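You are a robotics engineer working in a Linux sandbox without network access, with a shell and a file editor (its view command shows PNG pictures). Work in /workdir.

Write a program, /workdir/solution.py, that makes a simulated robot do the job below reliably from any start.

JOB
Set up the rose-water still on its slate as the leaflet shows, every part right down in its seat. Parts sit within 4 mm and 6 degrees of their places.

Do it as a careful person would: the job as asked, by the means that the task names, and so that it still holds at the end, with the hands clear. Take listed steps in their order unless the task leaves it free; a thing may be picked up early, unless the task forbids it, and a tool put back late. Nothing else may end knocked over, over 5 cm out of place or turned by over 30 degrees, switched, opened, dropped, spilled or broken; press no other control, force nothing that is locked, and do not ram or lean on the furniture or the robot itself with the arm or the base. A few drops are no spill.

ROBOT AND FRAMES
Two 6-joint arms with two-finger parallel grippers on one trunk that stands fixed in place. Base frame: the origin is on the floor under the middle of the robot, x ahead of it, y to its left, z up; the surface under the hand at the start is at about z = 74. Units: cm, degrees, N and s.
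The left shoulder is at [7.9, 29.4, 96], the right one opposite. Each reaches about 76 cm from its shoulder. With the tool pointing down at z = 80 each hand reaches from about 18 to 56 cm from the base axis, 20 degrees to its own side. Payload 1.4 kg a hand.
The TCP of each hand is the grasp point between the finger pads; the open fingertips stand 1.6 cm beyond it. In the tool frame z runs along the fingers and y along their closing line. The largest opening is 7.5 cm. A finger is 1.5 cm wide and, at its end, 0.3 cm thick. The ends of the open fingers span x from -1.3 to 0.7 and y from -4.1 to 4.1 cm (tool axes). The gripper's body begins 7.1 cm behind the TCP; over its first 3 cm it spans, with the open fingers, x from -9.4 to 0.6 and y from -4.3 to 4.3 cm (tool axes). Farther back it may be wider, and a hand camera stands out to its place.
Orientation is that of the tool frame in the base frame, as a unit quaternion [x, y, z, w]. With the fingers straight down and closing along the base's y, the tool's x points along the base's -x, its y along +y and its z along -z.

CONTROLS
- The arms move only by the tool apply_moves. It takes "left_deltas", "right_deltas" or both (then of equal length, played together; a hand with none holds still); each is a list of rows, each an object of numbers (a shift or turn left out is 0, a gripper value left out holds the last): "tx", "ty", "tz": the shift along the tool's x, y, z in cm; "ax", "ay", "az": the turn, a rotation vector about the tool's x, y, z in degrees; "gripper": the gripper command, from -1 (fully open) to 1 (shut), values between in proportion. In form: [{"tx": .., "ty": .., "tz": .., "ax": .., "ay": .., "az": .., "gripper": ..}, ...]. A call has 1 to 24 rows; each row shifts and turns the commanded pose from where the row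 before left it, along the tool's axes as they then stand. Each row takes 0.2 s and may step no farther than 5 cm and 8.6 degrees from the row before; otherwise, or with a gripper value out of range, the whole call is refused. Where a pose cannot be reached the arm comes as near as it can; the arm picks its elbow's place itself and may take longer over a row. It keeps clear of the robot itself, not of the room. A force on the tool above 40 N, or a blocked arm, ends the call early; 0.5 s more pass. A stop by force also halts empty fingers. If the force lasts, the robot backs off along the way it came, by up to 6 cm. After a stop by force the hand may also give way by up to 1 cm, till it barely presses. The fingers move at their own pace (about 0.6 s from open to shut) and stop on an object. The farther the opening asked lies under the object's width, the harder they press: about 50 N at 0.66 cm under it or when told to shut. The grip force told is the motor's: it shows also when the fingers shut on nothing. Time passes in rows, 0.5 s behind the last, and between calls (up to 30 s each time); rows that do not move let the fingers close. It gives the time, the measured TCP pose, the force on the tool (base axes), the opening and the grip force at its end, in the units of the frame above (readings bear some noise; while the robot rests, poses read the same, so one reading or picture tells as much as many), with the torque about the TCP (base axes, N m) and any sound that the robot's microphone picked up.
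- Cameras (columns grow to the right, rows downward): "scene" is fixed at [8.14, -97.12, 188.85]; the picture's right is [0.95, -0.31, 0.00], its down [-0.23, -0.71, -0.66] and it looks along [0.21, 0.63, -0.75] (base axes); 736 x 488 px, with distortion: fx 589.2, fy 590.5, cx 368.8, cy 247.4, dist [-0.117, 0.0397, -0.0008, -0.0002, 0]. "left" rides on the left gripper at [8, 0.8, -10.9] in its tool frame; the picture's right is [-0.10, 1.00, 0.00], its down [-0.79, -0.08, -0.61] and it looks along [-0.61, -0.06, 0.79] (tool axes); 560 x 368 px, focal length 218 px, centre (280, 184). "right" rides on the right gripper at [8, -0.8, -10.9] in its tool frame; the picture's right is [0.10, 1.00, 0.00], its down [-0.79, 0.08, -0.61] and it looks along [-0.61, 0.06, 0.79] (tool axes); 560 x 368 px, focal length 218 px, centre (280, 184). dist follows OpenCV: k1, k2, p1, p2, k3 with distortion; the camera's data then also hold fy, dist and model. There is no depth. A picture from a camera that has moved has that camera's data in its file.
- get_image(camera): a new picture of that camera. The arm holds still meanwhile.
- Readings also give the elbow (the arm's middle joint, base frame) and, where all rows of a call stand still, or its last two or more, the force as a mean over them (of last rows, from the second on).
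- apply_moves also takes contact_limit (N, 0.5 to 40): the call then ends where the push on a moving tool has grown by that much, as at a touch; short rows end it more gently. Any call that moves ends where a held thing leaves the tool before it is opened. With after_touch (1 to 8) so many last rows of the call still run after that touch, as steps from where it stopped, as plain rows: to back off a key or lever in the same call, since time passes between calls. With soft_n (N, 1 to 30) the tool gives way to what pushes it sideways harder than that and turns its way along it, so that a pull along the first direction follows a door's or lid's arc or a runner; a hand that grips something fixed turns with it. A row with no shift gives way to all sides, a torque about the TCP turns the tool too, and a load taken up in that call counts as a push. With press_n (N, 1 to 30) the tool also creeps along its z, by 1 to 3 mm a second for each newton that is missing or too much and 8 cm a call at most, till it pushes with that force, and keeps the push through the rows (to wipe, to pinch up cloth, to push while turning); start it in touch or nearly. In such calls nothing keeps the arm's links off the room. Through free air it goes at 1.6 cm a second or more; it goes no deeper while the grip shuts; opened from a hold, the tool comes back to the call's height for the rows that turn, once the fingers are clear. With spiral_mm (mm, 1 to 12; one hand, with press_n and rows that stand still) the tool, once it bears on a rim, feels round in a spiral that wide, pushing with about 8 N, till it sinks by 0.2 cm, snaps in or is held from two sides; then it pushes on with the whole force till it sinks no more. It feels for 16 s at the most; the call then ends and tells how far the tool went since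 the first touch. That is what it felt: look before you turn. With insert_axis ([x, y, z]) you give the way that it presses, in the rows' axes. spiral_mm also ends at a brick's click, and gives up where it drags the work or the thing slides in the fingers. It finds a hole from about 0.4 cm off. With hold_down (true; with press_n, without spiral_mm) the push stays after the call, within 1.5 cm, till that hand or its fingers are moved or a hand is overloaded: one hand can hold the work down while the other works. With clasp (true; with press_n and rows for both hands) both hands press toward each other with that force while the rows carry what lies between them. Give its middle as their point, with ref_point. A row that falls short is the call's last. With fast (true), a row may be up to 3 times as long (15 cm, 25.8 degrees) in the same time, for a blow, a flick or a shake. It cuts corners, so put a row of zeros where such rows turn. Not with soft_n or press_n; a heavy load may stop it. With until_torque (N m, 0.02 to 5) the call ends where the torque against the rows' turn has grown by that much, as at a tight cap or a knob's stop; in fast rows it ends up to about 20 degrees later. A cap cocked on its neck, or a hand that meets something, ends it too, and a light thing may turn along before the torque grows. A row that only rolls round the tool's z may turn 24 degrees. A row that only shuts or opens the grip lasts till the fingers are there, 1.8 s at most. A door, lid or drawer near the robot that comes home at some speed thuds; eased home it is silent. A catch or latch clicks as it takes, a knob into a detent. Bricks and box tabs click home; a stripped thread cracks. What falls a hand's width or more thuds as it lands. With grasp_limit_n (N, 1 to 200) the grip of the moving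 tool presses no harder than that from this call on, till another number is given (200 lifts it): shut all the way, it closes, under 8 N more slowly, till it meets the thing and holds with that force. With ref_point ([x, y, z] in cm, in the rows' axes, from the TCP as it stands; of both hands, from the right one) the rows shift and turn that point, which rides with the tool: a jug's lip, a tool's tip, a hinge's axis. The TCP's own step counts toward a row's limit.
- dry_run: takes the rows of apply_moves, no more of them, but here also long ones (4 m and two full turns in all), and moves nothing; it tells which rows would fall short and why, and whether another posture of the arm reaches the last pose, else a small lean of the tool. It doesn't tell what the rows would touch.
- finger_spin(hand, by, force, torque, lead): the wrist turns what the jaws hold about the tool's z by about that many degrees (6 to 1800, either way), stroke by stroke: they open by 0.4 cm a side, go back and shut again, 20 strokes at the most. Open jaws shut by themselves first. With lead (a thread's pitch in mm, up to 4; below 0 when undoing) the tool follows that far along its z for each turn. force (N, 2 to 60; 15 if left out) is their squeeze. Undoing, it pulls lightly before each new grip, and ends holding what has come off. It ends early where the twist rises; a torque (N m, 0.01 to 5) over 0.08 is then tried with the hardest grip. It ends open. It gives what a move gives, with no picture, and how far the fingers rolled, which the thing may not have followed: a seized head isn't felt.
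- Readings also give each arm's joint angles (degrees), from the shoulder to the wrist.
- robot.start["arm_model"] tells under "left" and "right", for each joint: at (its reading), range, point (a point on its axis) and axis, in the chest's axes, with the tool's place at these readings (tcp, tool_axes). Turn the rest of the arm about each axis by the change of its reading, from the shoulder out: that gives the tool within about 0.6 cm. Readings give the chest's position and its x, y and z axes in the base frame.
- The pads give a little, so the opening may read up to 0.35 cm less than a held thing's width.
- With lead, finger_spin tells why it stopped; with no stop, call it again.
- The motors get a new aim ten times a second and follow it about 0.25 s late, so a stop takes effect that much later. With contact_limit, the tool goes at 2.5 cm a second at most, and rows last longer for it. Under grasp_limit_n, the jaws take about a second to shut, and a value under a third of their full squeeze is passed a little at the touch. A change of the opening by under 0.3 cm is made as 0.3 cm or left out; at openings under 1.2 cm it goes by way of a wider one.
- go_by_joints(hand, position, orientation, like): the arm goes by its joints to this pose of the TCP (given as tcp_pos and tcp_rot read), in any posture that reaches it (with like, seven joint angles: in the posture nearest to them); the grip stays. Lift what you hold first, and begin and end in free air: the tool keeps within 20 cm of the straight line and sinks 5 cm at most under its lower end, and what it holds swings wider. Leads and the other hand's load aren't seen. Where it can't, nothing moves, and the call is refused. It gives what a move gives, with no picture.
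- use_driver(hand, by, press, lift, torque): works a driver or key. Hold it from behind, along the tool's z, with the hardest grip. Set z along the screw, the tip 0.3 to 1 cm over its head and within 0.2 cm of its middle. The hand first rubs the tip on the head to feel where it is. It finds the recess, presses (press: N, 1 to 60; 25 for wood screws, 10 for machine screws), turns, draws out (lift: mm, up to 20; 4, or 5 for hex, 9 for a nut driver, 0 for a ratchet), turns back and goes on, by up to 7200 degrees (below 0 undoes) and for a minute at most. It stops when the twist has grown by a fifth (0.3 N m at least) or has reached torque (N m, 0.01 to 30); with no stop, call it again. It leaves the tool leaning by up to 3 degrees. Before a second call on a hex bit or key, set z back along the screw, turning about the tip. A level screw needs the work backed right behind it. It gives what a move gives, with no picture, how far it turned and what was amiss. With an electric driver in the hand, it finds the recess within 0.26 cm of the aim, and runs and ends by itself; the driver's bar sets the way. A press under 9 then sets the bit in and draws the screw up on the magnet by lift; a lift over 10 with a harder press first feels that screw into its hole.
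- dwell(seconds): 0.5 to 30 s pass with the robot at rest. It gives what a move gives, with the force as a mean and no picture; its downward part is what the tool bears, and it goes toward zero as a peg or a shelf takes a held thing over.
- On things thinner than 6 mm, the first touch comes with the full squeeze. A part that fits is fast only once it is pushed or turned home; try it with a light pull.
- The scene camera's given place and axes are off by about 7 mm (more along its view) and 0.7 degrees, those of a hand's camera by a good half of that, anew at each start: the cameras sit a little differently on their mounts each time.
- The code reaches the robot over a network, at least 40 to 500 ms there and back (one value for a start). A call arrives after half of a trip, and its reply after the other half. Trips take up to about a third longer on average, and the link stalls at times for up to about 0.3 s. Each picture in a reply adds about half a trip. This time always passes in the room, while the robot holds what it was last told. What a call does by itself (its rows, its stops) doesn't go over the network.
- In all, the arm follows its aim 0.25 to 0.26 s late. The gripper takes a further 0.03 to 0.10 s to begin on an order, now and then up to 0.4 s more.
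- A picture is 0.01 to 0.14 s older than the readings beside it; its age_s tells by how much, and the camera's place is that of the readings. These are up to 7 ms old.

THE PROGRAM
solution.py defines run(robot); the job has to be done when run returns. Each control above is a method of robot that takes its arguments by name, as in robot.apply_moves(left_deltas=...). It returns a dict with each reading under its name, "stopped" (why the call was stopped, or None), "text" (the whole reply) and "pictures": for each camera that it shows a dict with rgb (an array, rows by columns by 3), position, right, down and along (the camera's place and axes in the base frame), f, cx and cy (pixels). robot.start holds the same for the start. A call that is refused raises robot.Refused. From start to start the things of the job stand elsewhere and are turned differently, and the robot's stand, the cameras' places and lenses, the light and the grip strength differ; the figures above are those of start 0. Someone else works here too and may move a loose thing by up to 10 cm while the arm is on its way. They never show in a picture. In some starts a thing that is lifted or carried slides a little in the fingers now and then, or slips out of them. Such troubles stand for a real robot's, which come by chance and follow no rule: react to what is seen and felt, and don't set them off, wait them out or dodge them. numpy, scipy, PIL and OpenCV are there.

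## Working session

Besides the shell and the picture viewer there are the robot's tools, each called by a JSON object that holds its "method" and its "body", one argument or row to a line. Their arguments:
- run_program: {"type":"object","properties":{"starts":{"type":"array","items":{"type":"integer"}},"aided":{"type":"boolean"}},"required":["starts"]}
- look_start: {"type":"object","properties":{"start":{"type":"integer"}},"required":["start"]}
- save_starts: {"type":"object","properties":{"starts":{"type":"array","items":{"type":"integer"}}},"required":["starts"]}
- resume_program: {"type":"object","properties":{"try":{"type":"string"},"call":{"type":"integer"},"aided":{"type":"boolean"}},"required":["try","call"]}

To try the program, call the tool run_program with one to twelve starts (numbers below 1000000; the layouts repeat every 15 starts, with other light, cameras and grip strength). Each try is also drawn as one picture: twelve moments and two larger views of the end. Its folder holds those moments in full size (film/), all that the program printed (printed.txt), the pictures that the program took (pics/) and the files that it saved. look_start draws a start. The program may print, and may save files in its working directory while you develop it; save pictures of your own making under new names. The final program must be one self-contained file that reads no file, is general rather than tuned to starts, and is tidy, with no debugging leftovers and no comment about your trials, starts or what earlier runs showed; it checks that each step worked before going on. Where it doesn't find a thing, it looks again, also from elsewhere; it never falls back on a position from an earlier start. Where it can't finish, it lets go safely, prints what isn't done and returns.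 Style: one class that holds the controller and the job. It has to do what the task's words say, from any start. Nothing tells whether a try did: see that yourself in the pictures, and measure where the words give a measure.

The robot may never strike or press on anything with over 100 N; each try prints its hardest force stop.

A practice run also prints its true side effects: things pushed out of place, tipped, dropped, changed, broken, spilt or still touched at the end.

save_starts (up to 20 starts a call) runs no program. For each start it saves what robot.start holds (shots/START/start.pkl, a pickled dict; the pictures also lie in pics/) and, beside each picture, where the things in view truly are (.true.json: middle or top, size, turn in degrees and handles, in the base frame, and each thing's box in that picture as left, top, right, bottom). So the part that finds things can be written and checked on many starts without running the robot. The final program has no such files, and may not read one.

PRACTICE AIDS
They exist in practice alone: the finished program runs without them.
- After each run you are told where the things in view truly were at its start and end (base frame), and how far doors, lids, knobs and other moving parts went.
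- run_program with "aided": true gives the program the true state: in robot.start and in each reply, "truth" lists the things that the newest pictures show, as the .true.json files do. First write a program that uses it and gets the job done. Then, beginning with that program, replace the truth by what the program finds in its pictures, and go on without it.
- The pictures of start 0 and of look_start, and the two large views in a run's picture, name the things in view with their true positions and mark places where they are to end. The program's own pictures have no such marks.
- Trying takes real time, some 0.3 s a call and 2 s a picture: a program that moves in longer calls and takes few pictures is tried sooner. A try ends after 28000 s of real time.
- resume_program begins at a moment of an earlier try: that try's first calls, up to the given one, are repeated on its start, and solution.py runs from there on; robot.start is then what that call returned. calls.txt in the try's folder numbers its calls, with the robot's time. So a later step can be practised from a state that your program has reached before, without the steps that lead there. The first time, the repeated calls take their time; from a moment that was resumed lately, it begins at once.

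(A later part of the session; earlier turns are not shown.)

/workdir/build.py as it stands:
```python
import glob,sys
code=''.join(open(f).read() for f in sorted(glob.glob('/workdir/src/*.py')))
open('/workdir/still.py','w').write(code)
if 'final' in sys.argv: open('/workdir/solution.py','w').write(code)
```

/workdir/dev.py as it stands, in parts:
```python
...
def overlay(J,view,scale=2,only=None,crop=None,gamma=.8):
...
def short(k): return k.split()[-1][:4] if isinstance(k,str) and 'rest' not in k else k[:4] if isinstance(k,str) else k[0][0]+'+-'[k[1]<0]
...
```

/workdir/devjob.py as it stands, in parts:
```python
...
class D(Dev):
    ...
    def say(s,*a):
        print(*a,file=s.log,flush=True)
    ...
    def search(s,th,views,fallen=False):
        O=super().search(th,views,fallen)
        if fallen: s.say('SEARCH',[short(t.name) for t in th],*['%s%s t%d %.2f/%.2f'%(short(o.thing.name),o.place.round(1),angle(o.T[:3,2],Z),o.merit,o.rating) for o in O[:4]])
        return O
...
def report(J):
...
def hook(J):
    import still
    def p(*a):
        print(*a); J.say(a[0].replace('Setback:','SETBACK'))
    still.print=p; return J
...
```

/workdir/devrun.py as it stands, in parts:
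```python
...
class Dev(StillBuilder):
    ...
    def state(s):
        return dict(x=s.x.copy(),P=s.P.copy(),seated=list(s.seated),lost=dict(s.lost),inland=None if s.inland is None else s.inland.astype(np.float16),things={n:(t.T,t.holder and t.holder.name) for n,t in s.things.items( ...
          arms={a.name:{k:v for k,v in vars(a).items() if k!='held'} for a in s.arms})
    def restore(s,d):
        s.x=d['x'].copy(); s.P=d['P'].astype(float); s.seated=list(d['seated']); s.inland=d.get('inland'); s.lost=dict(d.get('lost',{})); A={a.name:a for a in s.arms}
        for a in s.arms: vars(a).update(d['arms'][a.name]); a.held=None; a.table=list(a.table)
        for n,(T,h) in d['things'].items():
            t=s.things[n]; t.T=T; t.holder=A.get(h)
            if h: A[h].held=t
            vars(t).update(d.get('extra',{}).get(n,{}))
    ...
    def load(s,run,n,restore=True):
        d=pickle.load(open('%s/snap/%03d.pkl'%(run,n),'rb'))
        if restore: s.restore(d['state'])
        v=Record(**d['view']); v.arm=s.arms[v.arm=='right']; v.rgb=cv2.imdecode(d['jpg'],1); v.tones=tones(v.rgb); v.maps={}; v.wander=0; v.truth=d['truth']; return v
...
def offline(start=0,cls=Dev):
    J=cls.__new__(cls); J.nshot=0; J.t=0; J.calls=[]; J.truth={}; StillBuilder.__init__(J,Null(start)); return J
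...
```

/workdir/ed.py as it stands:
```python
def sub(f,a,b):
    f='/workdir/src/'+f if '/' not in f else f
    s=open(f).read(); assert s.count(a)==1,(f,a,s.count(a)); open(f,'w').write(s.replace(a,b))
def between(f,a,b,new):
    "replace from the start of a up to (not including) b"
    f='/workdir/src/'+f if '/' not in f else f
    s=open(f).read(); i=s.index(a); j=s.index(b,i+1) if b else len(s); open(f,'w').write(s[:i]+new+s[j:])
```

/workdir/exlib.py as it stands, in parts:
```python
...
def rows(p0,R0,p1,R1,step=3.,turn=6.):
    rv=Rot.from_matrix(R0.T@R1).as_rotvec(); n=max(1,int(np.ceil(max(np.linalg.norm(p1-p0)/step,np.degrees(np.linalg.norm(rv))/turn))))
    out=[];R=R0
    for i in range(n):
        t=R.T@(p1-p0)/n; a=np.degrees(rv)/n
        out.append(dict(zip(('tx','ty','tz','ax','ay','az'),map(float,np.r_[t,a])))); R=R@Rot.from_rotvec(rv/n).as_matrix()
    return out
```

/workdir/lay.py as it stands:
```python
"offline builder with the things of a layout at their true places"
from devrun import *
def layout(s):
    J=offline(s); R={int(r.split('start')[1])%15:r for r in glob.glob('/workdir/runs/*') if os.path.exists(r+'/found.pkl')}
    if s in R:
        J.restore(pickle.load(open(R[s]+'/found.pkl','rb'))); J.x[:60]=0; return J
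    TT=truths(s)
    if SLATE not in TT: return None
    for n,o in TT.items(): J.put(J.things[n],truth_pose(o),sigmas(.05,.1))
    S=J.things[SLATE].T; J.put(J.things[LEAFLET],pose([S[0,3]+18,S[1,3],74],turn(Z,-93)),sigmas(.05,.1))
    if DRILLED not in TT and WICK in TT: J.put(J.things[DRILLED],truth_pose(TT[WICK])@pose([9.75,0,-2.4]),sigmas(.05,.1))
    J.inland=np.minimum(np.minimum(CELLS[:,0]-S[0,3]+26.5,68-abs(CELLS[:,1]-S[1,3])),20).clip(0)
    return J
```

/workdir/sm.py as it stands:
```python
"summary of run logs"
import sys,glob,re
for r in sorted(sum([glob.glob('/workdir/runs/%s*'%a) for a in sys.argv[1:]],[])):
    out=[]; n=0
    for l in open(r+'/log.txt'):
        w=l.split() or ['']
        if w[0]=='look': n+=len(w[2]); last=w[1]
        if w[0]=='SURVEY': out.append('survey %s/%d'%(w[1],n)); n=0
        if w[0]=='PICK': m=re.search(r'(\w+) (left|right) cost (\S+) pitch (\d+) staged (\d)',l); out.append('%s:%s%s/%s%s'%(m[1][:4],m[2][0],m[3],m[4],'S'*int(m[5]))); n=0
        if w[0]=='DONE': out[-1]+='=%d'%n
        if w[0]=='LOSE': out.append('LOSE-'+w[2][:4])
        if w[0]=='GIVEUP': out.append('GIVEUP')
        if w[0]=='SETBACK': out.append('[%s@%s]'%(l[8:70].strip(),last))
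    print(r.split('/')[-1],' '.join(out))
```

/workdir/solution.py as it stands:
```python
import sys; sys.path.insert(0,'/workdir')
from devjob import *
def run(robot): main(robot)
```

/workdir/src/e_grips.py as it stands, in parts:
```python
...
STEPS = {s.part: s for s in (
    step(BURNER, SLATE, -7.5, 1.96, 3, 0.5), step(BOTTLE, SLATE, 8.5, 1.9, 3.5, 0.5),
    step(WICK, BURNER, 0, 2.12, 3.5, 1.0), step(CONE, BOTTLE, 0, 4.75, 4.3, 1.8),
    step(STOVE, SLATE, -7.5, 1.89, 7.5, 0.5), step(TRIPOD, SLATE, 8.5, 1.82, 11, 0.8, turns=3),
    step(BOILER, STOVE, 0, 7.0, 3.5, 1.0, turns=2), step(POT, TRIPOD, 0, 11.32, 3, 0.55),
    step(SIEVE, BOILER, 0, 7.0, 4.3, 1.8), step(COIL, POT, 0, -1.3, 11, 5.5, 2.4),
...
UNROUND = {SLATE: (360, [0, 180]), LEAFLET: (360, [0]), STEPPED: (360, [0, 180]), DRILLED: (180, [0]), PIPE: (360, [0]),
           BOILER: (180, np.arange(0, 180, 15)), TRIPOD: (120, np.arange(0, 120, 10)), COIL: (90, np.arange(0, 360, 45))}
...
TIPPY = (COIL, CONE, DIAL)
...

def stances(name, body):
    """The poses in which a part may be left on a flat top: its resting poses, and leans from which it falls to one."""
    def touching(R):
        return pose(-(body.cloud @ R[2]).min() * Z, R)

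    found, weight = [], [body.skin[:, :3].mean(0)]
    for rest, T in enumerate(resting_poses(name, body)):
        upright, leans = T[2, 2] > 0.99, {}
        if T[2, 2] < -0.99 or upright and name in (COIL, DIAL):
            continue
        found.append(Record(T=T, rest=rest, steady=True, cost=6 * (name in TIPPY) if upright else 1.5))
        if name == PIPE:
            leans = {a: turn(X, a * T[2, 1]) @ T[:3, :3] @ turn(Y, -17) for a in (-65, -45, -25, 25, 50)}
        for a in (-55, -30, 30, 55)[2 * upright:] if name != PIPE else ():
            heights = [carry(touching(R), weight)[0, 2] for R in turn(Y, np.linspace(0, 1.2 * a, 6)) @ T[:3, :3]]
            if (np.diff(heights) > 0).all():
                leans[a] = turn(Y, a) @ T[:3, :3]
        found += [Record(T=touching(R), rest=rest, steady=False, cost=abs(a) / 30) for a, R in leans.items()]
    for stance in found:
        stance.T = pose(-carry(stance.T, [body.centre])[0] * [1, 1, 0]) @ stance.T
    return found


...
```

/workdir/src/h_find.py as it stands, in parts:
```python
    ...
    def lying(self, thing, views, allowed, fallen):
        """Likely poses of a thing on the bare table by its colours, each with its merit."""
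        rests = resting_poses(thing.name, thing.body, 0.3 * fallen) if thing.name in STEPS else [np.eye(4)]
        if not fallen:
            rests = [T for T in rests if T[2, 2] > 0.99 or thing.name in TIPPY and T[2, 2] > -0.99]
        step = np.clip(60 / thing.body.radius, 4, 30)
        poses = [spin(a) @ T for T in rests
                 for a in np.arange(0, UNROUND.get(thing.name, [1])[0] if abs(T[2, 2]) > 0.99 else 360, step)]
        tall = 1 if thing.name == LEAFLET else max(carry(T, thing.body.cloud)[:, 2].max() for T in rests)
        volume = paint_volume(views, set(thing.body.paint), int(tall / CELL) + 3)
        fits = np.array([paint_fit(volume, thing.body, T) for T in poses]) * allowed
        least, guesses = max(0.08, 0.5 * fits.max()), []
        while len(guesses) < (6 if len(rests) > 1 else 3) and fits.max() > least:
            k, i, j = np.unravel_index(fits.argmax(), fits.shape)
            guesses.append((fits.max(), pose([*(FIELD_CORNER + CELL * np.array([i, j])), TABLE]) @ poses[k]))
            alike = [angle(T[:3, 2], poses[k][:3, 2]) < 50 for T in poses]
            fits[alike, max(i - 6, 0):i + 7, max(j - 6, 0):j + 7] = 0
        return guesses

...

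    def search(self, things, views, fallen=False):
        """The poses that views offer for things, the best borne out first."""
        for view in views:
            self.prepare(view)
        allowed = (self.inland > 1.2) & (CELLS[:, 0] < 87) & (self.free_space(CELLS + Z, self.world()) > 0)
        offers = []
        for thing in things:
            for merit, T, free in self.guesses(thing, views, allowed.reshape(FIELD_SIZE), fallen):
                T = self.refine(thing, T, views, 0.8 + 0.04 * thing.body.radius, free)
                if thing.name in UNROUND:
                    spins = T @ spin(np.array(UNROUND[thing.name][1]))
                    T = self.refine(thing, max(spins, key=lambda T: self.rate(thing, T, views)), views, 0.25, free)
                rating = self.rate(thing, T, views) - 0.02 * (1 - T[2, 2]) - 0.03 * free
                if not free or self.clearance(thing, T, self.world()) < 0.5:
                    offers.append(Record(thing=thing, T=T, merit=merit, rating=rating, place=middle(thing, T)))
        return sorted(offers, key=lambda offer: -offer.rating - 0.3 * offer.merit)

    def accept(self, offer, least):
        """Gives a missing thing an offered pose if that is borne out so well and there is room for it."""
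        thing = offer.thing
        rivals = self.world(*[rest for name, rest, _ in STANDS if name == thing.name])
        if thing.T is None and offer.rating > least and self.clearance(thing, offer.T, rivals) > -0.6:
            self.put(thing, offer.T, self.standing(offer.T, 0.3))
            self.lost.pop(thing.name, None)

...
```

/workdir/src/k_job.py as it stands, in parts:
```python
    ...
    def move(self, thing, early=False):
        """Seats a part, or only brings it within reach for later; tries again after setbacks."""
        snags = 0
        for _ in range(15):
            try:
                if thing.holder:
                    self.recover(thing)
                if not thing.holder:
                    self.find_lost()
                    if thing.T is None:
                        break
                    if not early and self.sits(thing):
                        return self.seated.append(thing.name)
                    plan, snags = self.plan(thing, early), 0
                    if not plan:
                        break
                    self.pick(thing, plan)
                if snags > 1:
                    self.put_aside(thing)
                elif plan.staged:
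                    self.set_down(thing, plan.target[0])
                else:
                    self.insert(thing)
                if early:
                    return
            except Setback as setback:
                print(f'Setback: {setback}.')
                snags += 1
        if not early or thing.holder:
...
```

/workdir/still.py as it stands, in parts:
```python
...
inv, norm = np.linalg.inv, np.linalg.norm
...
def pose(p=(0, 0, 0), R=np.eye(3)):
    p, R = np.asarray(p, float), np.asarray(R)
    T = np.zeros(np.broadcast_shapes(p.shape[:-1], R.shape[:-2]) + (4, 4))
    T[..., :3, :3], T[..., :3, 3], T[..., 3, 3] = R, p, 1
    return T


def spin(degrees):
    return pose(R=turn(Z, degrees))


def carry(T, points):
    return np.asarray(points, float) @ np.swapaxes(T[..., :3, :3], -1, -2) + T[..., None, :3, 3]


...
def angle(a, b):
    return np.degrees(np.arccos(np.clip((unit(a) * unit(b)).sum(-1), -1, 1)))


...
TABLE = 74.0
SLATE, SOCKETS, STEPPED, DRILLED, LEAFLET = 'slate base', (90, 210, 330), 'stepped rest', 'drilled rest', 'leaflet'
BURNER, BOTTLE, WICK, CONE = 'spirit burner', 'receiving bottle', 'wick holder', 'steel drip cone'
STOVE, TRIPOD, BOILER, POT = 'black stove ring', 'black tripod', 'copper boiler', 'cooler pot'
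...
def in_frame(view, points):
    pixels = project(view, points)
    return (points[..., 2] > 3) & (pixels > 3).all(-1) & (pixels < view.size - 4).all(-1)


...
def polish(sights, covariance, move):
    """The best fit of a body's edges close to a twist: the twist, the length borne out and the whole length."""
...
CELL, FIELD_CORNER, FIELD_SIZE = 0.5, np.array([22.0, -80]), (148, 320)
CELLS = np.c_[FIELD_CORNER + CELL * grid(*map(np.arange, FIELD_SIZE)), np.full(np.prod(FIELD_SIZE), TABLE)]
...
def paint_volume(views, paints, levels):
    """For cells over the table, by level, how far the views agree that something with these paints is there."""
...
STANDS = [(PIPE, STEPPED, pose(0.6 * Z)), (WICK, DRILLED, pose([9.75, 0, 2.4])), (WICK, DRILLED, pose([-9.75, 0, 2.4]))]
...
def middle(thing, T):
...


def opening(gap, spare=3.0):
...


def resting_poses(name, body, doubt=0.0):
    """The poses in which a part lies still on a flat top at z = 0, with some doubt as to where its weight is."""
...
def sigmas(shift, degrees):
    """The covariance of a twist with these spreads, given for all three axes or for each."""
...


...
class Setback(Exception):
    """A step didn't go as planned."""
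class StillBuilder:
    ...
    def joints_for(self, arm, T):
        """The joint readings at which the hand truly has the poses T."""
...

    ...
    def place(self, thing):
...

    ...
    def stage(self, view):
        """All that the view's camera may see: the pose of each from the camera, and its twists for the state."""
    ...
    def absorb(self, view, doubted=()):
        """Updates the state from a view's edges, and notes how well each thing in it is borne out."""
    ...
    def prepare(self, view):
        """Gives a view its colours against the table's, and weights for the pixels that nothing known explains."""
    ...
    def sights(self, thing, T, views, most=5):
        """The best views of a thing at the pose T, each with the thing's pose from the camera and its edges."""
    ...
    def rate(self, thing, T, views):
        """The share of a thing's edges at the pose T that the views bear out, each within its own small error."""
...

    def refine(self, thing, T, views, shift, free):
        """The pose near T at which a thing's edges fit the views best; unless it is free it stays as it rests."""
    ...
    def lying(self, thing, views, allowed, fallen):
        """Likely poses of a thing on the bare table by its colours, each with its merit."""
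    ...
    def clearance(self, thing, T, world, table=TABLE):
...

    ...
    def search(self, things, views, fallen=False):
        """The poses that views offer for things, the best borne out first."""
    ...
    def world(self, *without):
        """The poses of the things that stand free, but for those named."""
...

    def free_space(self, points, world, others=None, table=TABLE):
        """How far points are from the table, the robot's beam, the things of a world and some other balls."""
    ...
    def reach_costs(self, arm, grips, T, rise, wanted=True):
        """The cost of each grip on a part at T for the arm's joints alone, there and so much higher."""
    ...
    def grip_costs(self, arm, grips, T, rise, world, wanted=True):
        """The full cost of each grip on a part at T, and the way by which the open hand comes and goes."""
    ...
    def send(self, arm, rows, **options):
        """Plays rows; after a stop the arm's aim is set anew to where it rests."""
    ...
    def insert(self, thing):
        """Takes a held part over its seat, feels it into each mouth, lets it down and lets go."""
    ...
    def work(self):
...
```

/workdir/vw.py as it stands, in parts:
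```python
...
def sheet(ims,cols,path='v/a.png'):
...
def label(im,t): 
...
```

View /workdir/v/a.png

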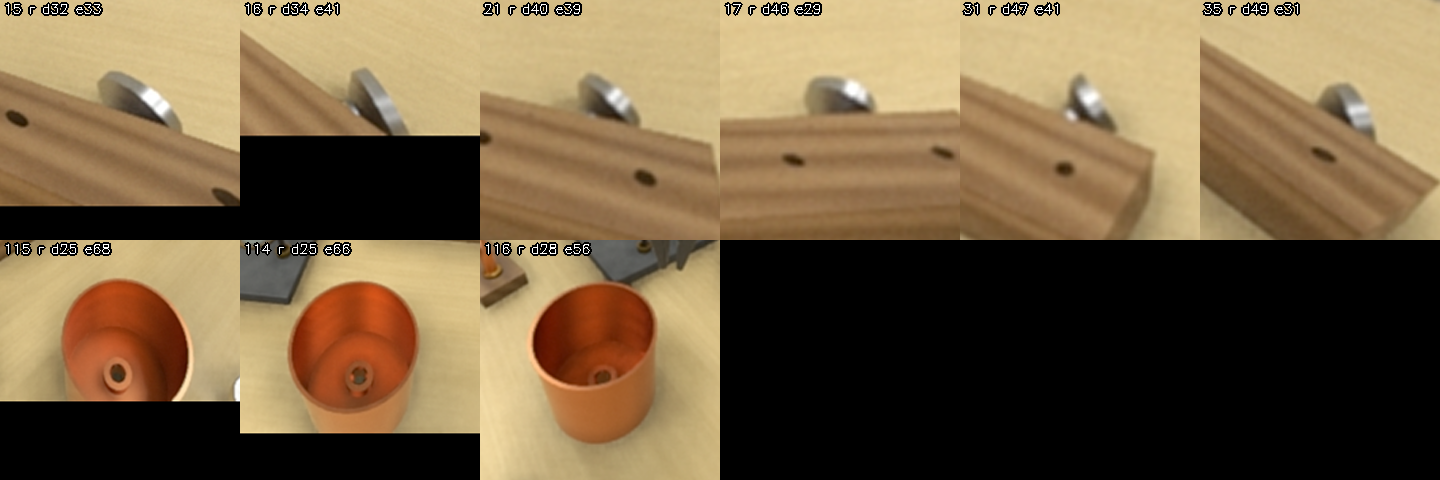

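```bash
cd /workdir && cat > /tmp/t.py <<'EOF'
import sys; sys.path.insert(0,'/workdir')
from lay import *
def ev(J,th,T,V):
    f=l=0
    for sight in J.sights(th,T,V):
        fit=polish([sight],sigmas(0.003*norm(sight[1][:3,3]),0.1),np.zeros(6)); f+=fit.merit; l+=fit.length
    return '%.0f/%.0f'%(f,l)
J=offline(7); run='runs/022_start22'
V=[J.load(run,n) for n in (114,115,116)]
for v in V: J.absorb(v)
th=J.things[POT]
for o in J.search([th],V,True)[:4]: print(o.place.round(1),int(angle(o.T[:3,2],Z)),'%.2f %.2f'%(o.merit,o.rating),ev(J,th,o.T,V))
J=offline(8); run='runs/022_start23'
V=[J.load(run,n,restore=False) for n in range(1,18)]
J.restore(pickle.load(open(run+'/snap/018.pkl','rb'))['state'])
for v in V: J.absorb(v)
th=J.things[CONE]; R=resting_poses(CONE,th.body)[1]
for v in V: J.prepare(v)
allowed=((J.inland>1.2)&(CELLS[:,0]<87)&(J.free_space(CELLS+Z,J.world())>0)).reshape(FIELD_SIZE)
print([(round(float(m),2),middle(th,T).round(0).tolist()) for m,T in J.lying(th,V,allowed,True)])
near=(norm(CELLS[:,:2]-[77,-40],axis=1)<6).reshape(FIELD_SIZE)
for m,T in J.lying(th,V,allowed&near,True):
    T2=J.refine(th,T,V,.9,False); print('near %.2f'%m,middle(th,T).round(1),T[:3,2].round(1),'->',middle(th,T2).round(1),T2[:3,2].round(2),'%.2f'%J.rate(th,T2,V),ev(J,th,T2,V))
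for h in (-120,-105,-90):
    T=pose([77,-39.6,TABLE])@spin(h)@pose(-middle(th,R)*[1,1,0])@R; T2=J.refine(th,T,V,.9,False)
    print(h,middle(th,T2).round(1),T2[:3,2].round(2),'%.2f'%J.rate(th,T2,V),ev(J,th,T2,V),'%.2f'%J.clearance(th,T2,J.world()))
th.T=T2; c=middle(th,T2); pickle.dump(J.state(),open('/tmp/l8.pkl','wb'))
ims=[vw.label(overlay(J,v,260,only=[CONE,DRILLED],crop=(c,10)),'%d'%v.n) for v in V[-8:] if J.stage(v) and in_frame(v,carry(inv(v.T),[c]))[0]]
vw.sheet(ims[-6:],6)
EOF
python3 /tmp/t.py
```

```text
[ 42.1 -28.2  77.8] 179 0.24 0.59 184/275
[ 42.  -28.2  78. ] 1 0.36 0.51 285/548
[ 41.9 -28.   78.3] 89 0.31 0.20 57/247
[ 42.  -28.1  78. ] 90 0.28 0.20 57/246
[(0.23, [80.0, 30.0, 75.0]), (0.22, [53.0, 13.0, 75.0]), (0.22, [67.0, -3.0, 75.0]), (0.22, [52.0, 8.0, 75.0]), (0.21, [67.0, -13.0, 75.0]), (0.21, [79.0, -41.0, 76.0])]
near 0.21 [ 79.  -41.   75.9] [0. 0. 1.] -> [ 76.2 -38.8  75.8] [ 0.01 -0.    1.  ] 0.31 45/130
near 0.18 [ 78.6 -41.9  75.3] [0.8 0.3 0.5] -> [ 78.  -41.1  75.4] [0.83 0.31 0.46] 0.15 21/122
near 0.17 [ 78.5 -40.5  75.9] [ 0.  0. -1.] -> [ 77.1 -39.2  76. ] [-0.  0. -1.] 0.27 21/64
near 0.16 [ 77.5 -40.7  75.3] [-0.8  0.4  0.5] -> [ 78.1 -40.2  75.3] [-0.77  0.45  0.46] 0.25 24/79
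near 0.15 [ 79.4 -40.4  75.3] [ 0.5 -0.7  0.5] -> [ 76.9 -39.3  75.2] [ 0.56 -0.69  0.46] 0.56 59/90
near 0.15 [ 79.1 -40.8  75.3] [0.  0.9 0.5] -> [ 78.7 -40.6  75.2] [0.14 0.88 0.46] 0.16 19/109
-120 [ 76.6 -39.5  75.3] [-0.51 -0.73  0.46] 0.18 13/57 -0.52
-105 [ 77.2 -38.6  75.3] [-0.04 -0.89  0.46] 0.23 22/78 0.02
-90 [ 76.6 -39.7  75.2] [ 0.24 -0.85  0.46] 0.36 29/67 -0.12
```

View /workdir/v/a.png

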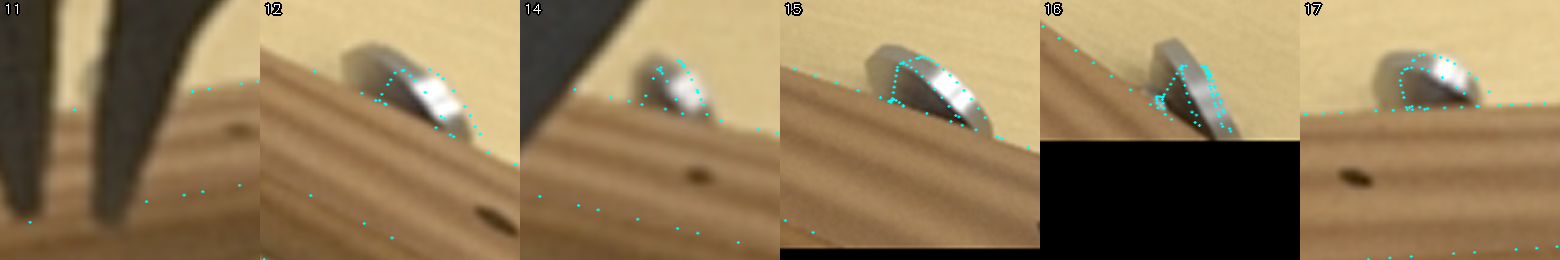

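```bash
cd /workdir && cat > /tmp/e7.py <<'EOF'
import sys; sys.path.insert(0,'/workdir')
from ed import *
sub('h_find.py',"least, guesses = max(0.08, 0.5 * fits.max()), []","least, guesses = max(0.08, (0.35 if fallen else 0.5) * fits.max()), []")
sub('h_find.py',"(6 if len(rests) > 1 else 3) and","(3 if len(rests) == 1 else 40 if fallen else 6) and")
sub('h_find.py',"""                if not free or self.clearance(thing, T, self.world()) < 0.5:
                    offers.append(Record(thing=thing, T=T, merit=merit, rating=rating, place=middle(thing, T)))
        return sorted(offers, key=lambda offer: -offer.rating - 0.3 * offer.merit)
""","""                if self.has_room(thing, T) and not (free and self.clearance(thing, T, self.world()) > 0.5):
                    offers.append(Record(thing=thing, T=T, rating=rating, place=middle(thing, T),
                                         rank=rating + 0.3 * merit - 0.1 * (T[2, 2] < -0.9)))
        return [offer for offer in sorted(offers, key=lambda offer: -offer.rank) if not any(
            rival.thing is offer.thing and rival.rank > offer.rank and norm(rival.place - offer.place) < 2
            for rival in offers)]

    def has_room(self, thing, T):
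        return self.clearance(thing, T, self.world(*[rest for name, rest, _ in STANDS if name == thing.name])) > -0.6
""")
sub('h_find.py',"""        rivals = self.world(*[rest for name, rest, _ in STANDS if name == thing.name])
        if thing.T is None and offer.rating > least and self.clearance(thing, offer.T, rivals) > -0.6:""","""        if thing.T is None and offer.rating > least and self.has_room(thing, offer.T):""")
sub('h_find.py','"""The poses that views offer for things, the best borne out first."""','"""The poses that views offer for things, one for each place, the best borne out first."""')
sub('/workdir/devjob.py',"o.merit,o.rating) for","o.rank,o.rating) for")
EOF
python3 /tmp/e7.py && python3 build.py && cat > /tmp/t.py <<'EOF'
import sys; sys.path.insert(0,'/workdir')
from lay import *
J=offline(7); run='runs/022_start22'
V=[J.load(run,n) for n in (114,115,116)]
for v in V: J.absorb(v)
th=J.things[POT]
for o in J.search([th],V,True)[:3]: print(o.place.round(1),int(angle(o.T[:3,2],Z)),'%.2f %.2f'%(o.rank,o.rating))
J=offline(8); run='runs/022_start23'
V=[J.load(run,n,restore=False) for n in range(1,18)]
J.restore(pickle.load(open(run+'/snap/018.pkl','rb'))['state'])
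for v in V: J.absorb(v)
th=J.things[CONE]; t=time.time(); O=J.search([th],V,True); print(time.time()-t)
for o in O[:3]: print(o.place.round(1),o.T[:3,2].round(2),'%.2f %.2f'%(o.rank,o.rating))
T=th.T=O[0].T; pickle.dump(J.state(),open('/tmp/l8.pkl','wb'))
arm=J.arms[1]; g=th.grips
c=J.reach_costs(arm,g,T,4); f=J.grip_costs(arm,g,T,4,J.world())[0]
print(J.clearance(th,T,J.world(CONE),0),{float(k):(int(np.isfinite(c[:,g.gap==k]).sum()),int(np.isfinite(f[:,g.gap==k]).sum()),round(float(f[:,g.gap==k].min()),1)) for k in np.unique(g.gap)})
H=(T@g.T)[np.isfinite(c)]; w=np.broadcast_to(opening(g.gap),c.shape)[np.isfinite(c)]; rows=[]
for Hh,ww in zip(H,w):
    gaps,balls=J.gaps(arm,J.joints_for(arm,Hh[None]),ww,J.world()); k=(gaps/balls[...,4])[0].argmin(); rows.append((gaps[0,k],k,ww,Hh))
for gp,k,ww,Hh in sorted(rows,key=lambda r:-r[0])[:6]: print('   gap %.2f ball %d w %.1f'%(gp,k,ww),Hh[:3,3],'pitch %d'%angle(Hh[:3,2],-Z),'y',Hh[:3,1],J.joints_for(arm,Hh).round())
EOF
python3 /tmp/t.py
```

```text
[ 42.  -28.2  78. ] 1 0.61 0.51
[ 43.4 -24.8  79.3] 109 0.27 0.21
[ 54.9 -13.7  90.7] 1 0.25 0.16
14.242902517318726
[ 76.4 -38.9  75.6] [ 0.01 -0.    1.  ] 0.37 0.30
[50.5  6.3 75.1] [0.89 0.02 0.46] 0.35 0.28
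[ 48.9 -10.5  75.8] [ 0.   -0.02  1.  ] 0.33 0.27
-0.20725342307696337 {0.15: (18, 15, 5.5), 0.9: (0, 0, inf), 1.9: (286, 0, inf), 4.0: (14, 7, 4.8), 4.5: (0, 0, inf)}
   gap 1.41 ball 83 w 3.1 [ 76.14 -36.7   78.16] pitch 59 y [0.34 0.94 0.  ] [ -3.  85.  28.  11. 104.   9.]
   gap 0.35 ball 22 w 3.1 [ 75.42 -40.81  78.15] pitch 59 y [0. 1. 0.] [-11.  81.  36.   6.  80.  -6.]
   gap 0.35 ball 23 w 3.1 [ 75.77 -36.79  78.16] pitch 59 y [0.17 0.98 0.  ] [-5. 80. 39.  4. 93.  2.]
   gap 0.35 ball 23 w 3.1 [ 75.09 -40.61  78.15] pitch 59 y [0.17 0.98 0.  ] [-9. 79. 42.  2. 90.  0.]
   gap 0.25 ball 23 w 7.0 [ 75.43 -38.7   78.06] pitch 59 y [0.17 0.98 0.  ] [-7. 79. 41.  3. 92.  1.]
   gap 0.24 ball 22 w 3.1 [ 75.61 -40.81  77.98] pitch 59 y [0. 1. 0.] [-11.  82.  34.   7.  80.  -6.]
```

```bash
cd /workdir && cat > /tmp/e8.py <<'EOF'
import sys; sys.path.insert(0,'/workdir')
from ed import *
between('h_find.py',"    def search(","    def has_room",'''    def offers(self, thing, guesses, views):
        """Each guess fitted to the views and rated, if there is room for it; it ranks lower upside down."""
        for merit, T, free in guesses:
            T = self.refine(thing, T, views, 0.8 + 0.04 * thing.body.radius, free)
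            if thing.name in UNROUND:
                spins = T @ spin(np.array(UNROUND[thing.name][1]))
                T = self.refine(thing, max(spins, key=lambda T: self.rate(thing, T, views)), views, 0.25, free)
            if self.has_room(thing, T) and not (free and self.clearance(thing, T, self.world()) > 0.5):
                rating = self.rate(thing, T, views) - 0.02 * (1 - T[2, 2]) - 0.03 * free
                yield Record(thing=thing, T=T, place=middle(thing, T), merit=merit, rating=rating,
                             rank=rating + 0.3 * merit - 0.1 * (T[2, 2] < -0.9))

    def search(self, things, views, fallen=False):
        """The poses that views offer for things, one for each place, the best borne out first."""
        def best(offers):
            return [offer for offer in sorted(offers, key=lambda offer: -offer.rank) if not any(
                rival.thing is offer.thing and rival.rank > offer.rank and norm(rival.place - offer.place) < 2
                for rival in offers)]

        for view in views:
            self.prepare(view)
        allowed = (self.inland > 1.2) & (CELLS[:, 0] < 87) & (self.free_space(CELLS + Z, self.world()) > 0)
        found = []
        for thing in things:
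            offers = best(list(self.offers(thing, self.guesses(thing, views, allowed.reshape(FIELD_SIZE), fallen), views)))
            for near in offers[:3 * (fallen and thing.body.radius < 4)]:
                turned = [pose([*(near.place - middle(thing, T))[:2], TABLE]) @ T for T in table_poses(thing, fallen)]
                offers += self.offers(thing, [(near.merit, T, False) for T in turned], views)
            found += offers
        return best(found)

''')
between('h_find.py',"        rests = resting_poses(thing.name","        volume = paint_volume(views, set(thing.body.paint), int(tall",'''        poses = table_poses(thing, fallen)
        tall = 1 if thing.name == LEAFLET else max(carry(T, thing.body.cloud)[:, 2].max() for T in poses)
''')
sub('h_find.py',"""        least, guesses = max(0.08, (0.35 if fallen else 0.5) * fits.max()), []
        while len(guesses) < (3 if len(rests) == 1 else 40 if fallen else 6) and fits.max() > least:""",
"""        least, most = (0.35, 30) if fallen and thing.name in STEPS else (0.5, 6 if thing.name in TIPPY else 3)
        least, guesses = max(0.08, least * fits.max()), []
        while len(guesses) < most and fits.max() > least:""")
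sub('e_grips.py',"def stances(",'''def table_poses(thing, fallen):
    """The poses, turned every way, in which a thing may be met on a flat top; only tippy ones fall by themselves."""
    rests = resting_poses(thing.name, thing.body, 0.3 * fallen) if thing.name in STEPS else [np.eye(4)]
    return [spin(a) @ T for T in rests if fallen or T[2, 2] > (-0.99 if thing.name in TIPPY else 0.99)
            for a in np.arange(0, UNROUND.get(thing.name, [1])[0] if abs(T[2, 2]) > 0.99 else 360,
                               np.clip(60 / thing.body.radius, 4, 30))]


def stances(''')
EOF
python3 /tmp/e8.py && python3 build.py && python3 /tmp/t.py; grep -n "PIPE" src/h_find.py; sed -n '/def lying/,/return guesses/p' src/h_find.py
```

```text
[ 42.  -28.2  78. ] 1 0.61 0.51
[ 43.4 -24.8  79.3] 109 0.27 0.21
[ 54.9 -13.7  90.7] 1 0.25 0.16
22.159915685653687
[ 76.9 -39.3  75.2] [ 0.57 -0.68  0.46] 0.62 0.55
[50.4  4.9 75.2] [ 0.89 -0.    0.46] 0.36 0.29
[50.3 -9.3 75.3] [0.89 0.06 0.46] 0.34 0.28
0.689383040984552 {0.15: (0, 0, inf), 0.9: (0, 0, inf), 1.9: (0, 0, inf), 4.0: (0, 0, inf), 4.5: (0, 0, inf)}
    def lying(self, thing, views, allowed, fallen):
        """Likely poses of a thing on the bare table by its colours, each with its merit."""
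        poses = table_poses(thing, fallen)
        tall = 1 if thing.name == LEAFLET else max(carry(T, thing.body.cloud)[:, 2].max() for T in poses)
        volume = paint_volume(views, set(thing.body.paint), int(tall / CELL) + 3)
        fits = np.array([paint_fit(volume, thing.body, T) for T in poses]) * allowed
        least, most = (0.35, 30) if fallen and thing.name in STEPS else (0.5, 6 if thing.name in TIPPY else 3)
        least, guesses = max(0.08, least * fits.max()), []
        while len(guesses) < most and fits.max() > least:
            k, i, j = np.unravel_index(fits.argmax(), fits.shape)
            guesses.append((fits.max(), pose([*(FIELD_CORNER + CELL * np.array([i, j])), TABLE]) @ poses[k]))
            alike = [angle(T[:3, 2], poses[k][:3, 2]) < 50 for T in poses]
            fits[alike, max(i - 6, 0):i + 7, max(j - 6, 0):j + 7] = 0
        return guesses
```

```bash
cd /workdir && cat > /tmp/e9.py <<'EOF'
import sys; sys.path.insert(0,'/workdir')
from ed import *
sub('k_job.py',"""        snags = 0
        for _ in range(15):""","""        snags = blanks = 0
        for _ in range(15):""")
sub('k_job.py',"""                    if not plan:
                        break
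                    self.pick""","""                    if not plan:
                        blanks += 1
                        if early or blanks > 2:
                            break
                        thing.misses = 2
                        raise Setback(f'no grip suits the {thing.name} as it seems to lie')
                    self.pick""")
EOF
python3 /tmp/e9.py && python3 build.py; grep -h "left the tool" runs/*/printed.txt | wc -l; for r in runs/02*; do grep -B3 -A3 "SETBACK.*\(left the\|held thing\|slipped\)" $r/log.txt | grep "PICK\|INSERT\|SET_DOWN\|LOSE\|SETBACK\|width" | cut -c1-130 | sed "s|^|${r:5} |"; done; grep -h "FOUND" runs/022_start2[02]/log.txt
```

```text
7
020_start20  width 5.81 gap 5.94
020_start20 SET_DOWN petal column [ 42. -62.  74.] [0. 0. 1.]
020_start20 SETBACK the right arm was stopped: stopped in row 6 (right hand): the held thing left the tool; the commanded pose is now the meas
020_start20 LOSE petal column [ 69.05 -17.26  82.24] [68.4, -6.5, 79.4]
020_start20 SETBACK the left arm was stopped: stopped in row 6 (left hand): the held thing left the tool; the commanded pose is now the measur
020_start20 LOSE spirit burner [33.17 28.62 78.23] [33.0, 28.2, 75.6]
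020_start20 SETBACK the right arm was stopped: stopped in row 5 (right hand): the held thing left the tool; the commanded pose is now the meas
020_start20 LOSE wick holder [54.71 -2.01 78.9 ] [54.9, -2.4, 81.2]
020_start22 SETBACK the right arm was stopped: stopped in row 6 (right hand): the held thing left the tool; the commanded pose is now the meas
020_start22 LOSE vapour pipe [36.69 -3.73 79.22] [35.9, -3.9, 79.7]
022_start20 SETBACK the left arm was stopped: stopped in row 7 (left hand): the held thing left the tool; the commanded pose is now the measur
022_start20 RECOVER width 0.0
022_start20 LOSE black stove ring [60.68 14.57 78.91] [59.6, 14.1, 78.0]
022_start22  width 5.9 gap 5.9
022_start22 INSERT copper boiler
022_start22 SETBACK the left arm was stopped: stopped in row 5 (left hand): the held thing left the tool; the commanded pose is now the measur
022_start22 RECOVER width 0.0
022_start22 LOSE copper boiler [54.78 40.05 82.18] [48.0, 47.0, 81.9]
FOUND dial thermometer [ 69.01 -32.04  75.59] 0 0.58 true [69.6, -32.5, 75.5] 0
FOUND black stove ring [58.69 14.58 78.24] 1 0.53 true [59.6, 14.1, 78.0] 0
FOUND copper boiler [48.98 45.65 78.46] 0 0.52 true [48.7, 45.7, 78.4] 0
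FOUND cooler pot [ 42.11 -28.18  77.83] 179 0.59 true [41.6, -28.1, 77.8] 0
```

```bash
cd /workdir && cat >> devjob.py <<'EOF'
class Dropper(D):
    "practice: lets go of some parts on the way"
    def arm_drops(s,share,only=None):
        r=np.random.default_rng(int(os.getcwd().split('start')[-1])); s.drops={}
        for n in STEPS:
            k,f=r.choice([1,2,2,2,3,4]),r.uniform(.25,1)
            if r.random()<share and (not only or short(n) in only): s.drops[n]=[k,f]
        return s
    def follow(s,arm,path,push=None):
        d=arm.held and s.drops.get(arm.held.name)
        if d:
            d[0]-=1
            if d[0]==0:
                super().follow(arm,path[:max(1,int(len(path)*d[1]))]); s.say('DROP',arm.held.name,s.place(arm.held)[:3,3])
                s.send(arm,[{'gripper':float(1-opening(arm.held.gap,1.5)/3.75)}]); s.robot.dwell(seconds=1); s.send(arm,[{'gripper':1.0}]); raise Setback('practice drop')
        super().follow(arm,path,push)
def drops(robot,share,only=None):
    J=hook(Dropper(robot).arm_drops(share,only))
    try: J.work()
    finally: report(J)
EOF
cat > solution.py <<'EOF'
import sys; sys.path.insert(0,'/workdir')
from devjob import *
def run(robot): drops(robot,0.5)
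EOF
python3 - <<'EOF'
import sys; sys.path.insert(0,'/workdir')
from ed import *
sub('/workdir/sm.py',"        if w[0]=='GIVEUP'","""        if w[0]=='DROP': out.append('\\n  DROP'+l[l.index('['):].strip().replace(' ','_').replace('__','_'))
        if w[0]=='FOUND': out.append('FOUND(t%s/%s %s)'%(l.split(']')[1].split()[0],w[-1],l.split(']')[1].split()[1]))
        if w[0]=='ASIDE': out.append('ASIDE')
        if w[0]=='GIVEUP'""")
sub('/workdir/sm.py',"if w[0]=='SETBACK':","if w[0]=='SETBACK' and 'practice' not in l:")
EOF
```

```text
(no output)
```

{"method": "run_program", "body": {
  "starts": [30,31,33,34],
  "aided": true
}}

```text
start 30: the program ran to its end; ended at 11655 s after 2085 calls; force stops 0; side effects: none; picture: runs/023_start30/film.png
truly, at the start (base frame, cm): spirit burner middle [34.0, 17.0, 75.6], turned -85.0 degrees; wick holder middle [66.5, -20.5, 77.9], turned -90.0 degrees; black stove ring middle [60.6, 25.6, 78.0], turned 0.0 degrees; copper boiler middle [46.5, 43.3, 78.4], turned -141.0 degrees; petal sieve middle [46.0, 23.6, 75.4], turned 92.0 degrees; petal column middle [63.4, 49.8, 76.9], turned 87.0 degrees; copper helmet middle [35.5, 27.7, 77.4], turned -85.0 degrees; receiving bottle middle [37.2, -37.7, 77.3], turned 175.0 degrees; steel drip cone middle [44.2, -33.0, 75.9], turned 127.0 degrees; black tripod middle [42.7, -49.6, 79.9], turned -137.0 degrees; cooler pot middle [33.3, -14.9, 77.8], turned -178.0 degrees; cooling coil middle [51.9, -24.0, 79.9], turned -92.0 degrees; vapour pipe middle [38.3, 2.3, 79.7], turned -65.0 degrees; dial thermometer middle [65.9, -4.0, 75.5], turned -69.0 degrees; stepped rest middle [38.3, 2.3, 77.4], turned -65.0 degrees; slate base middle [54.8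, 0.0, 75.3], turned -90.0 degrees
truly, at the end (base frame, cm): spirit burner middle [54.9, 7.5, 77.4], turned -75.0 degrees; wick holder middle [37.3, 55.4, 75.2], turned 164.0 degrees; black stove ring middle [60.6, 25.6, 78.0], turned 0.0 degrees; copper boiler middle [46.5, 43.3, 78.4], turned -141.0 degrees; petal sieve middle [46.0, 23.6, 75.4], turned 92.0 degrees; petal column middle [63.4, 49.8, 76.9], turned 87.0 degrees; copper helmet middle [35.5, 27.7, 77.4], turned -85.0 degrees; receiving bottle middle [54.8, -8.4, 79.1], turned -140.0 degrees; steel drip cone middle [44.2, -33.0, 75.9], turned 127.0 degrees; black tripod middle [42.7, -49.6, 79.9], turned -137.0 degrees; cooler pot middle [33.3, -14.9, 77.8], turned -178.0 degrees; cooling coil middle [51.9, -24.0, 79.9], turned -92.0 degrees; vapour pipe middle [38.3, 2.3, 79.7], turned -65.0 degrees; dial thermometer middle [54.5, -36.6, 75.0], turned -96.0 degrees; stepped rest middle [38.3, 2.3, 77.4], turned -65.0 degrees
Setback: practice drop.
Setback: practice drop.
Setback: practice drop.
Setback: the wick holder can't be found.
Setback: the wick holder can't be found.
Setback: the wick holder can't be found.
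Setback: the wick holder can't be found.
Setback: the wick holder can't be found.
Setback: the wick holder can't be found.
Setback: the wick holder can't be found.
Setback: the wick holder can't be found.
Setback: the wick holder can't be found.
Setback: the wick holder can't be found.
Setback: the wick holder can't be found.
Setback: the wick holder can't be found.
Setback: the wick holder can't be found.
Giving up: the wick holder could not be seated.
Not seated: wick holder, steel drip cone, black stove ring, black tripod, copper boiler, cooler pot, petal sieve, cooling coil, petal column, copper helmet, vapour pipe, dial thermometer.
CHECK ['hold [-17.5  47.9  -4.5] tilt 68', 'cone [-10.6 -24.5  -6.6] tilt 0', 'ring [ 5.8 18.1 -1.8] tilt 0', 'trip [-12.1 -41.1  -1.8] tilt 0', 'boil [-8.3 35.8 -8.8] tilt 0', 'pot [-21.5  -6.4 -13. ] tilt 0', 'siev [ -8.8  16.1 -15.8] tilt 0', 'coil [ -2.9 -15.5 -11.8] tilt 0', 'colu [  8.6  42.3 -16.8] tilt 0', 'helm [-19.3  20.2 -21.8] tilt 0', 'pipe [-16.5   2.8 -21.8] tilt 0', 'ther [ -0.3 -44.1 -32.5] tilt 52'] looks 890

start 31: the program ran to its end; ended at 2284 s after 746 calls; force stops 0; side effects: still column was dropped, not set down; still boiler was dropped, not set down; still pipe was dropped, not set down; picture: runs/023_start31/film.png
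truly, at the start (base frame, cm): spirit burner middle [35.9, 48.1, 75.6], turned 105.0 degrees; wick holder middle [61.8, -17.0, 77.9], turned -90.0 degrees; black stove ring middle [58.6, 28.6, 78.0], turned -87.0 degrees; copper boiler middle [49.2, 51.5, 78.4], turned 0.0 degrees; petal sieve middle [47.7, 36.0, 75.4], turned 107.0 degrees; petal column middle [64.2, 40.6, 76.9], turned 36.0 degrees; copper helmet middle [35.4, 29.4, 77.4], turned 101.0 degrees; receiving bottle middle [52.3, -36.1, 77.3], turned -1.0 degrees; steel drip cone middle [69.4, -25.2, 75.9], turned -57.0 degrees; black tripod middle [39.8, -38.6, 79.9], turned 114.0 degrees; cooler pot middle [36.3, -24.8, 77.8], turned 83.0 degrees; cooling coil middle [67.9, -36.2, 79.9], turned 8.0 degrees; vapour pipe middle [38.0, 6.9, 79.7], turned -72.0 degrees; dial thermometer middle [67.7, -16.7, 75.5], turned 88.0 degrees; stepped rest middle [38.0, 6.9, 77.4], turned -72.0 degrees; slate base middle [54.8, 5.0, 75.3], turned -90.0 degrees
truly, at the end (base frame, cm): spirit burner middle [54.7, 12.5, 77.4], turned 47.0 degrees; black stove ring middle [54.8, 12.5, 79.8], turned -98.0 degrees; copper boiler middle [54.7, 12.5, 87.2], turned -91.0 degrees; petal column middle [54.6, 12.5, 93.7], turned 103.0 degrees; copper helmet middle [54.6, 12.5, 99.2], turned 92.0 degrees; receiving bottle middle [54.8, -3.4, 79.1], turned 102.0 degrees; steel drip cone middle [54.8, -3.3, 82.5], turned 29.0 degrees; black tripod middle [54.8, -3.5, 81.7], turned 150.0 degrees; cooler pot middle [54.8, -3.5, 90.8], turned 97.0 degrees; cooling coil middle [54.8, -3.6, 91.7], turned 38.0 degrees; vapour pipe middle [63.0, 7.9, 76.1], turned -77.0 degrees; dial thermometer middle [67.7, -16.7, 75.5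], turned 88.0 degrees; stepped rest middle [37.9, 7.0, 77.4], turned -72.0 degrees; drilled rest middle [61.8, -26.7, 75.7], turned -90.0 degrees
Setback: practice drop.
Setback: practice drop.
Setback: practice drop.
Setback: practice drop.
Setback: practice drop.
Setback: practice drop.
Setback: no grip suits the vapour pipe as it seems to lie.
Setback: no grip suits the vapour pipe as it seems to lie.
Giving up: the vapour pipe could not be seated.
Not seated: vapour pipe, dial thermometer.
CHECK ['pipe [  8.2   3.4 -25.8] tilt 127', 'ther [ 12.9 -29.2 -31. ] tilt 0'] looks 289

start 33: the program ran to its end; ended at 2212 s after 919 calls; force stops 0; side effects: still column was dropped, not set down; still pipe was dropped, not set down; still tripod was dropped, not set down; picture: runs/023_start33/film.png
truly, at the start (base frame, cm): spirit burner middle [38.4, 30.8, 75.6], turned -94.0 degrees; wick holder middle [63.3, -12.7, 77.9], turned -89.0 degrees; black stove ring middle [65.4, 35.2, 78.0], turned -88.0 degrees; copper boiler middle [47.7, 62.5, 78.4], turned 159.0 degrees; petal sieve middle [45.1, 40.2, 75.4], turned 127.0 degrees; petal column middle [60.3, 47.9, 76.9], turned 118.0 degrees; copper helmet middle [33.6, 39.9, 77.4], turned -87.0 degrees; receiving bottle middle [36.9, -8.6, 77.3], turned 36.0 degrees; steel drip cone middle [71.1, -21.8, 75.9], turned -108.0 degrees; black tripod middle [50.8, -35.8, 79.9], turned -42.0 degrees; cooler pot middle [49.1, -13.4, 77.8], turned -167.0 degrees; cooling coil middle [67.2, -46.8, 78.3], turned -88.0 degrees; vapour pipe middle [36.8, 12.9, 79.7], turned -102.0 degrees; dial thermometer middle [37.0, -19.4, 75.5], turned -143.0 degrees; stepped rest middle [36.8, 12.9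, 77.4], turned -102.0 degrees; slate base middle [54.8, 10.0, 75.3], turned -90.0 degrees
truly, at the end (base frame, cm): spirit burner middle [54.8, 17.5, 77.4], turned -95.0 degrees; black stove ring middle [54.8, 17.6, 79.8], turned -84.0 degrees; copper boiler middle [54.8, 17.5, 87.2], turned 92.0 degrees; petal column middle [54.8, 17.5, 93.7], turned 111.0 degrees; copper helmet middle [54.9, 17.5, 99.2], turned -149.0 degrees; receiving bottle middle [54.8, 1.5, 79.1], turned 55.0 degrees; steel drip cone middle [54.9, 1.6, 82.5], turned -78.0 degrees; black tripod middle [54.8, 1.6, 81.7], turned -90.0 degrees; cooler pot middle [54.7, 1.6, 90.8], turned -144.0 degrees; cooling coil middle [54.7, 1.5, 91.7], turned 146.0 degrees; vapour pipe middle [47.3, -45.8, 74.9], turned -120.0 degrees; dial thermometer middle [37.0, -19.4, 75.5], turned -143.0 degrees; stepped rest middle [36.4, 13.1, 77.4], turned -103.0 degrees; drilled rest middle [63.4, -22.5, 75.7], turned -89.0 degrees
Setback: practice drop.
Setback: practice drop.
Setback: practice drop.
Setback: practice drop.
Setback: practice drop.
Setback: practice drop.
Setback: the fingers missed the vapour pipe.
Setback: no grip suits the vapour pipe as it seems to lie.
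Giving up: the vapour pipe could not be seated.
Not seated: vapour pipe, dial thermometer.
CHECK ['pipe [ -7.5 -55.3 -23.3] tilt 95', 'ther [-17.8 -36.9 -31. ] tilt 0'] looks 342

start 34: the program ran to its end; ended at 1818 s after 780 calls; force stops 0; side effects: none; picture: runs/023_start34/film.png
truly, at the start (base frame, cm): spirit burner middle [37.7, 3.2, 75.6], turned -111.0 degrees; wick holder middle [64.8, -35.7, 77.9], turned -93.0 degrees; black stove ring middle [66.6, 18.6, 78.0], turned -88.0 degrees; copper boiler middle [55.3, 39.7, 78.4], turned 41.0 degrees; petal sieve middle [52.6, 22.3, 75.4], turned 173.0 degrees; petal column middle [56.0, 13.7, 76.9], turned -86.0 degrees; copper helmet middle [42.1, 18.6, 77.4], turned 109.0 degrees; receiving bottle middle [47.7, -22.2, 77.3], turned 24.0 degrees; steel drip cone middle [73.5, -15.0, 75.9], turned 73.0 degrees; black tripod middle [48.0, -52.0, 79.9], turned -150.0 degrees; cooler pot middle [53.5, -34.8, 77.8], turned -98.0 degrees; cooling coil middle [38.8, -39.0, 79.9], turned 92.0 degrees; vapour pipe middle [39.5, -18.3, 79.7], turned -82.0 degrees; dial thermometer middle [73.6, -52.5, 75.5], turned 156.0 degrees; stepped rest middle [39.5, -18.3, 77.4], turned -82.0 degrees
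truly, at the end (base frame, cm): spirit burner middle [59.8, -2.4, 77.4], turned -133.0 degrees; black stove ring middle [59.9, -2.4, 79.8], turned -105.0 degrees; copper boiler middle [59.9, -2.4, 87.2], turned 90.0 degrees; petal column middle [59.9, -2.4, 93.7], turned -69.0 degrees; copper helmet middle [59.8, -2.4, 99.2], turned 98.0 degrees; receiving bottle middle [59.9, -18.5, 79.1], turned 22.0 degrees; steel drip cone middle [59.8, -18.5, 82.5], turned 53.0 degrees; black tripod middle [59.8, -18.5, 81.7], turned -89.0 degrees; cooler pot middle [59.8, -18.6, 90.8], turned -63.0 degrees; cooling coil middle [59.8, -18.6, 91.7], turned 122.0 degrees; vapour pipe middle [59.8, -10.5, 101.5], turned -90.0 degrees; dial thermometer middle [59.7, -2.6, 106.6], turned 175.0 degrees; stepped rest middle [39.1, -18.4, 77.4], turned -82.0 degrees; drilled rest middle [64.3, -45.4, 75.7], turned -92.0 degrees
Setback: the fingers missed the dial thermometer.
Setback: practice drop.
Setback: practice drop.
Setback: practice drop.
Setback: the left arm was stopped: stopped in row 6 (left hand): the held thing left the tool; the commanded pose is now the measured one.
Setback: practice drop.
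Setback: practice drop.
Setback: the dial thermometer isn't where it was.
Setback: the fingers missed the dial thermometer.
Setback: practice drop.
The still is set up.
CHECK all good looks 290
```

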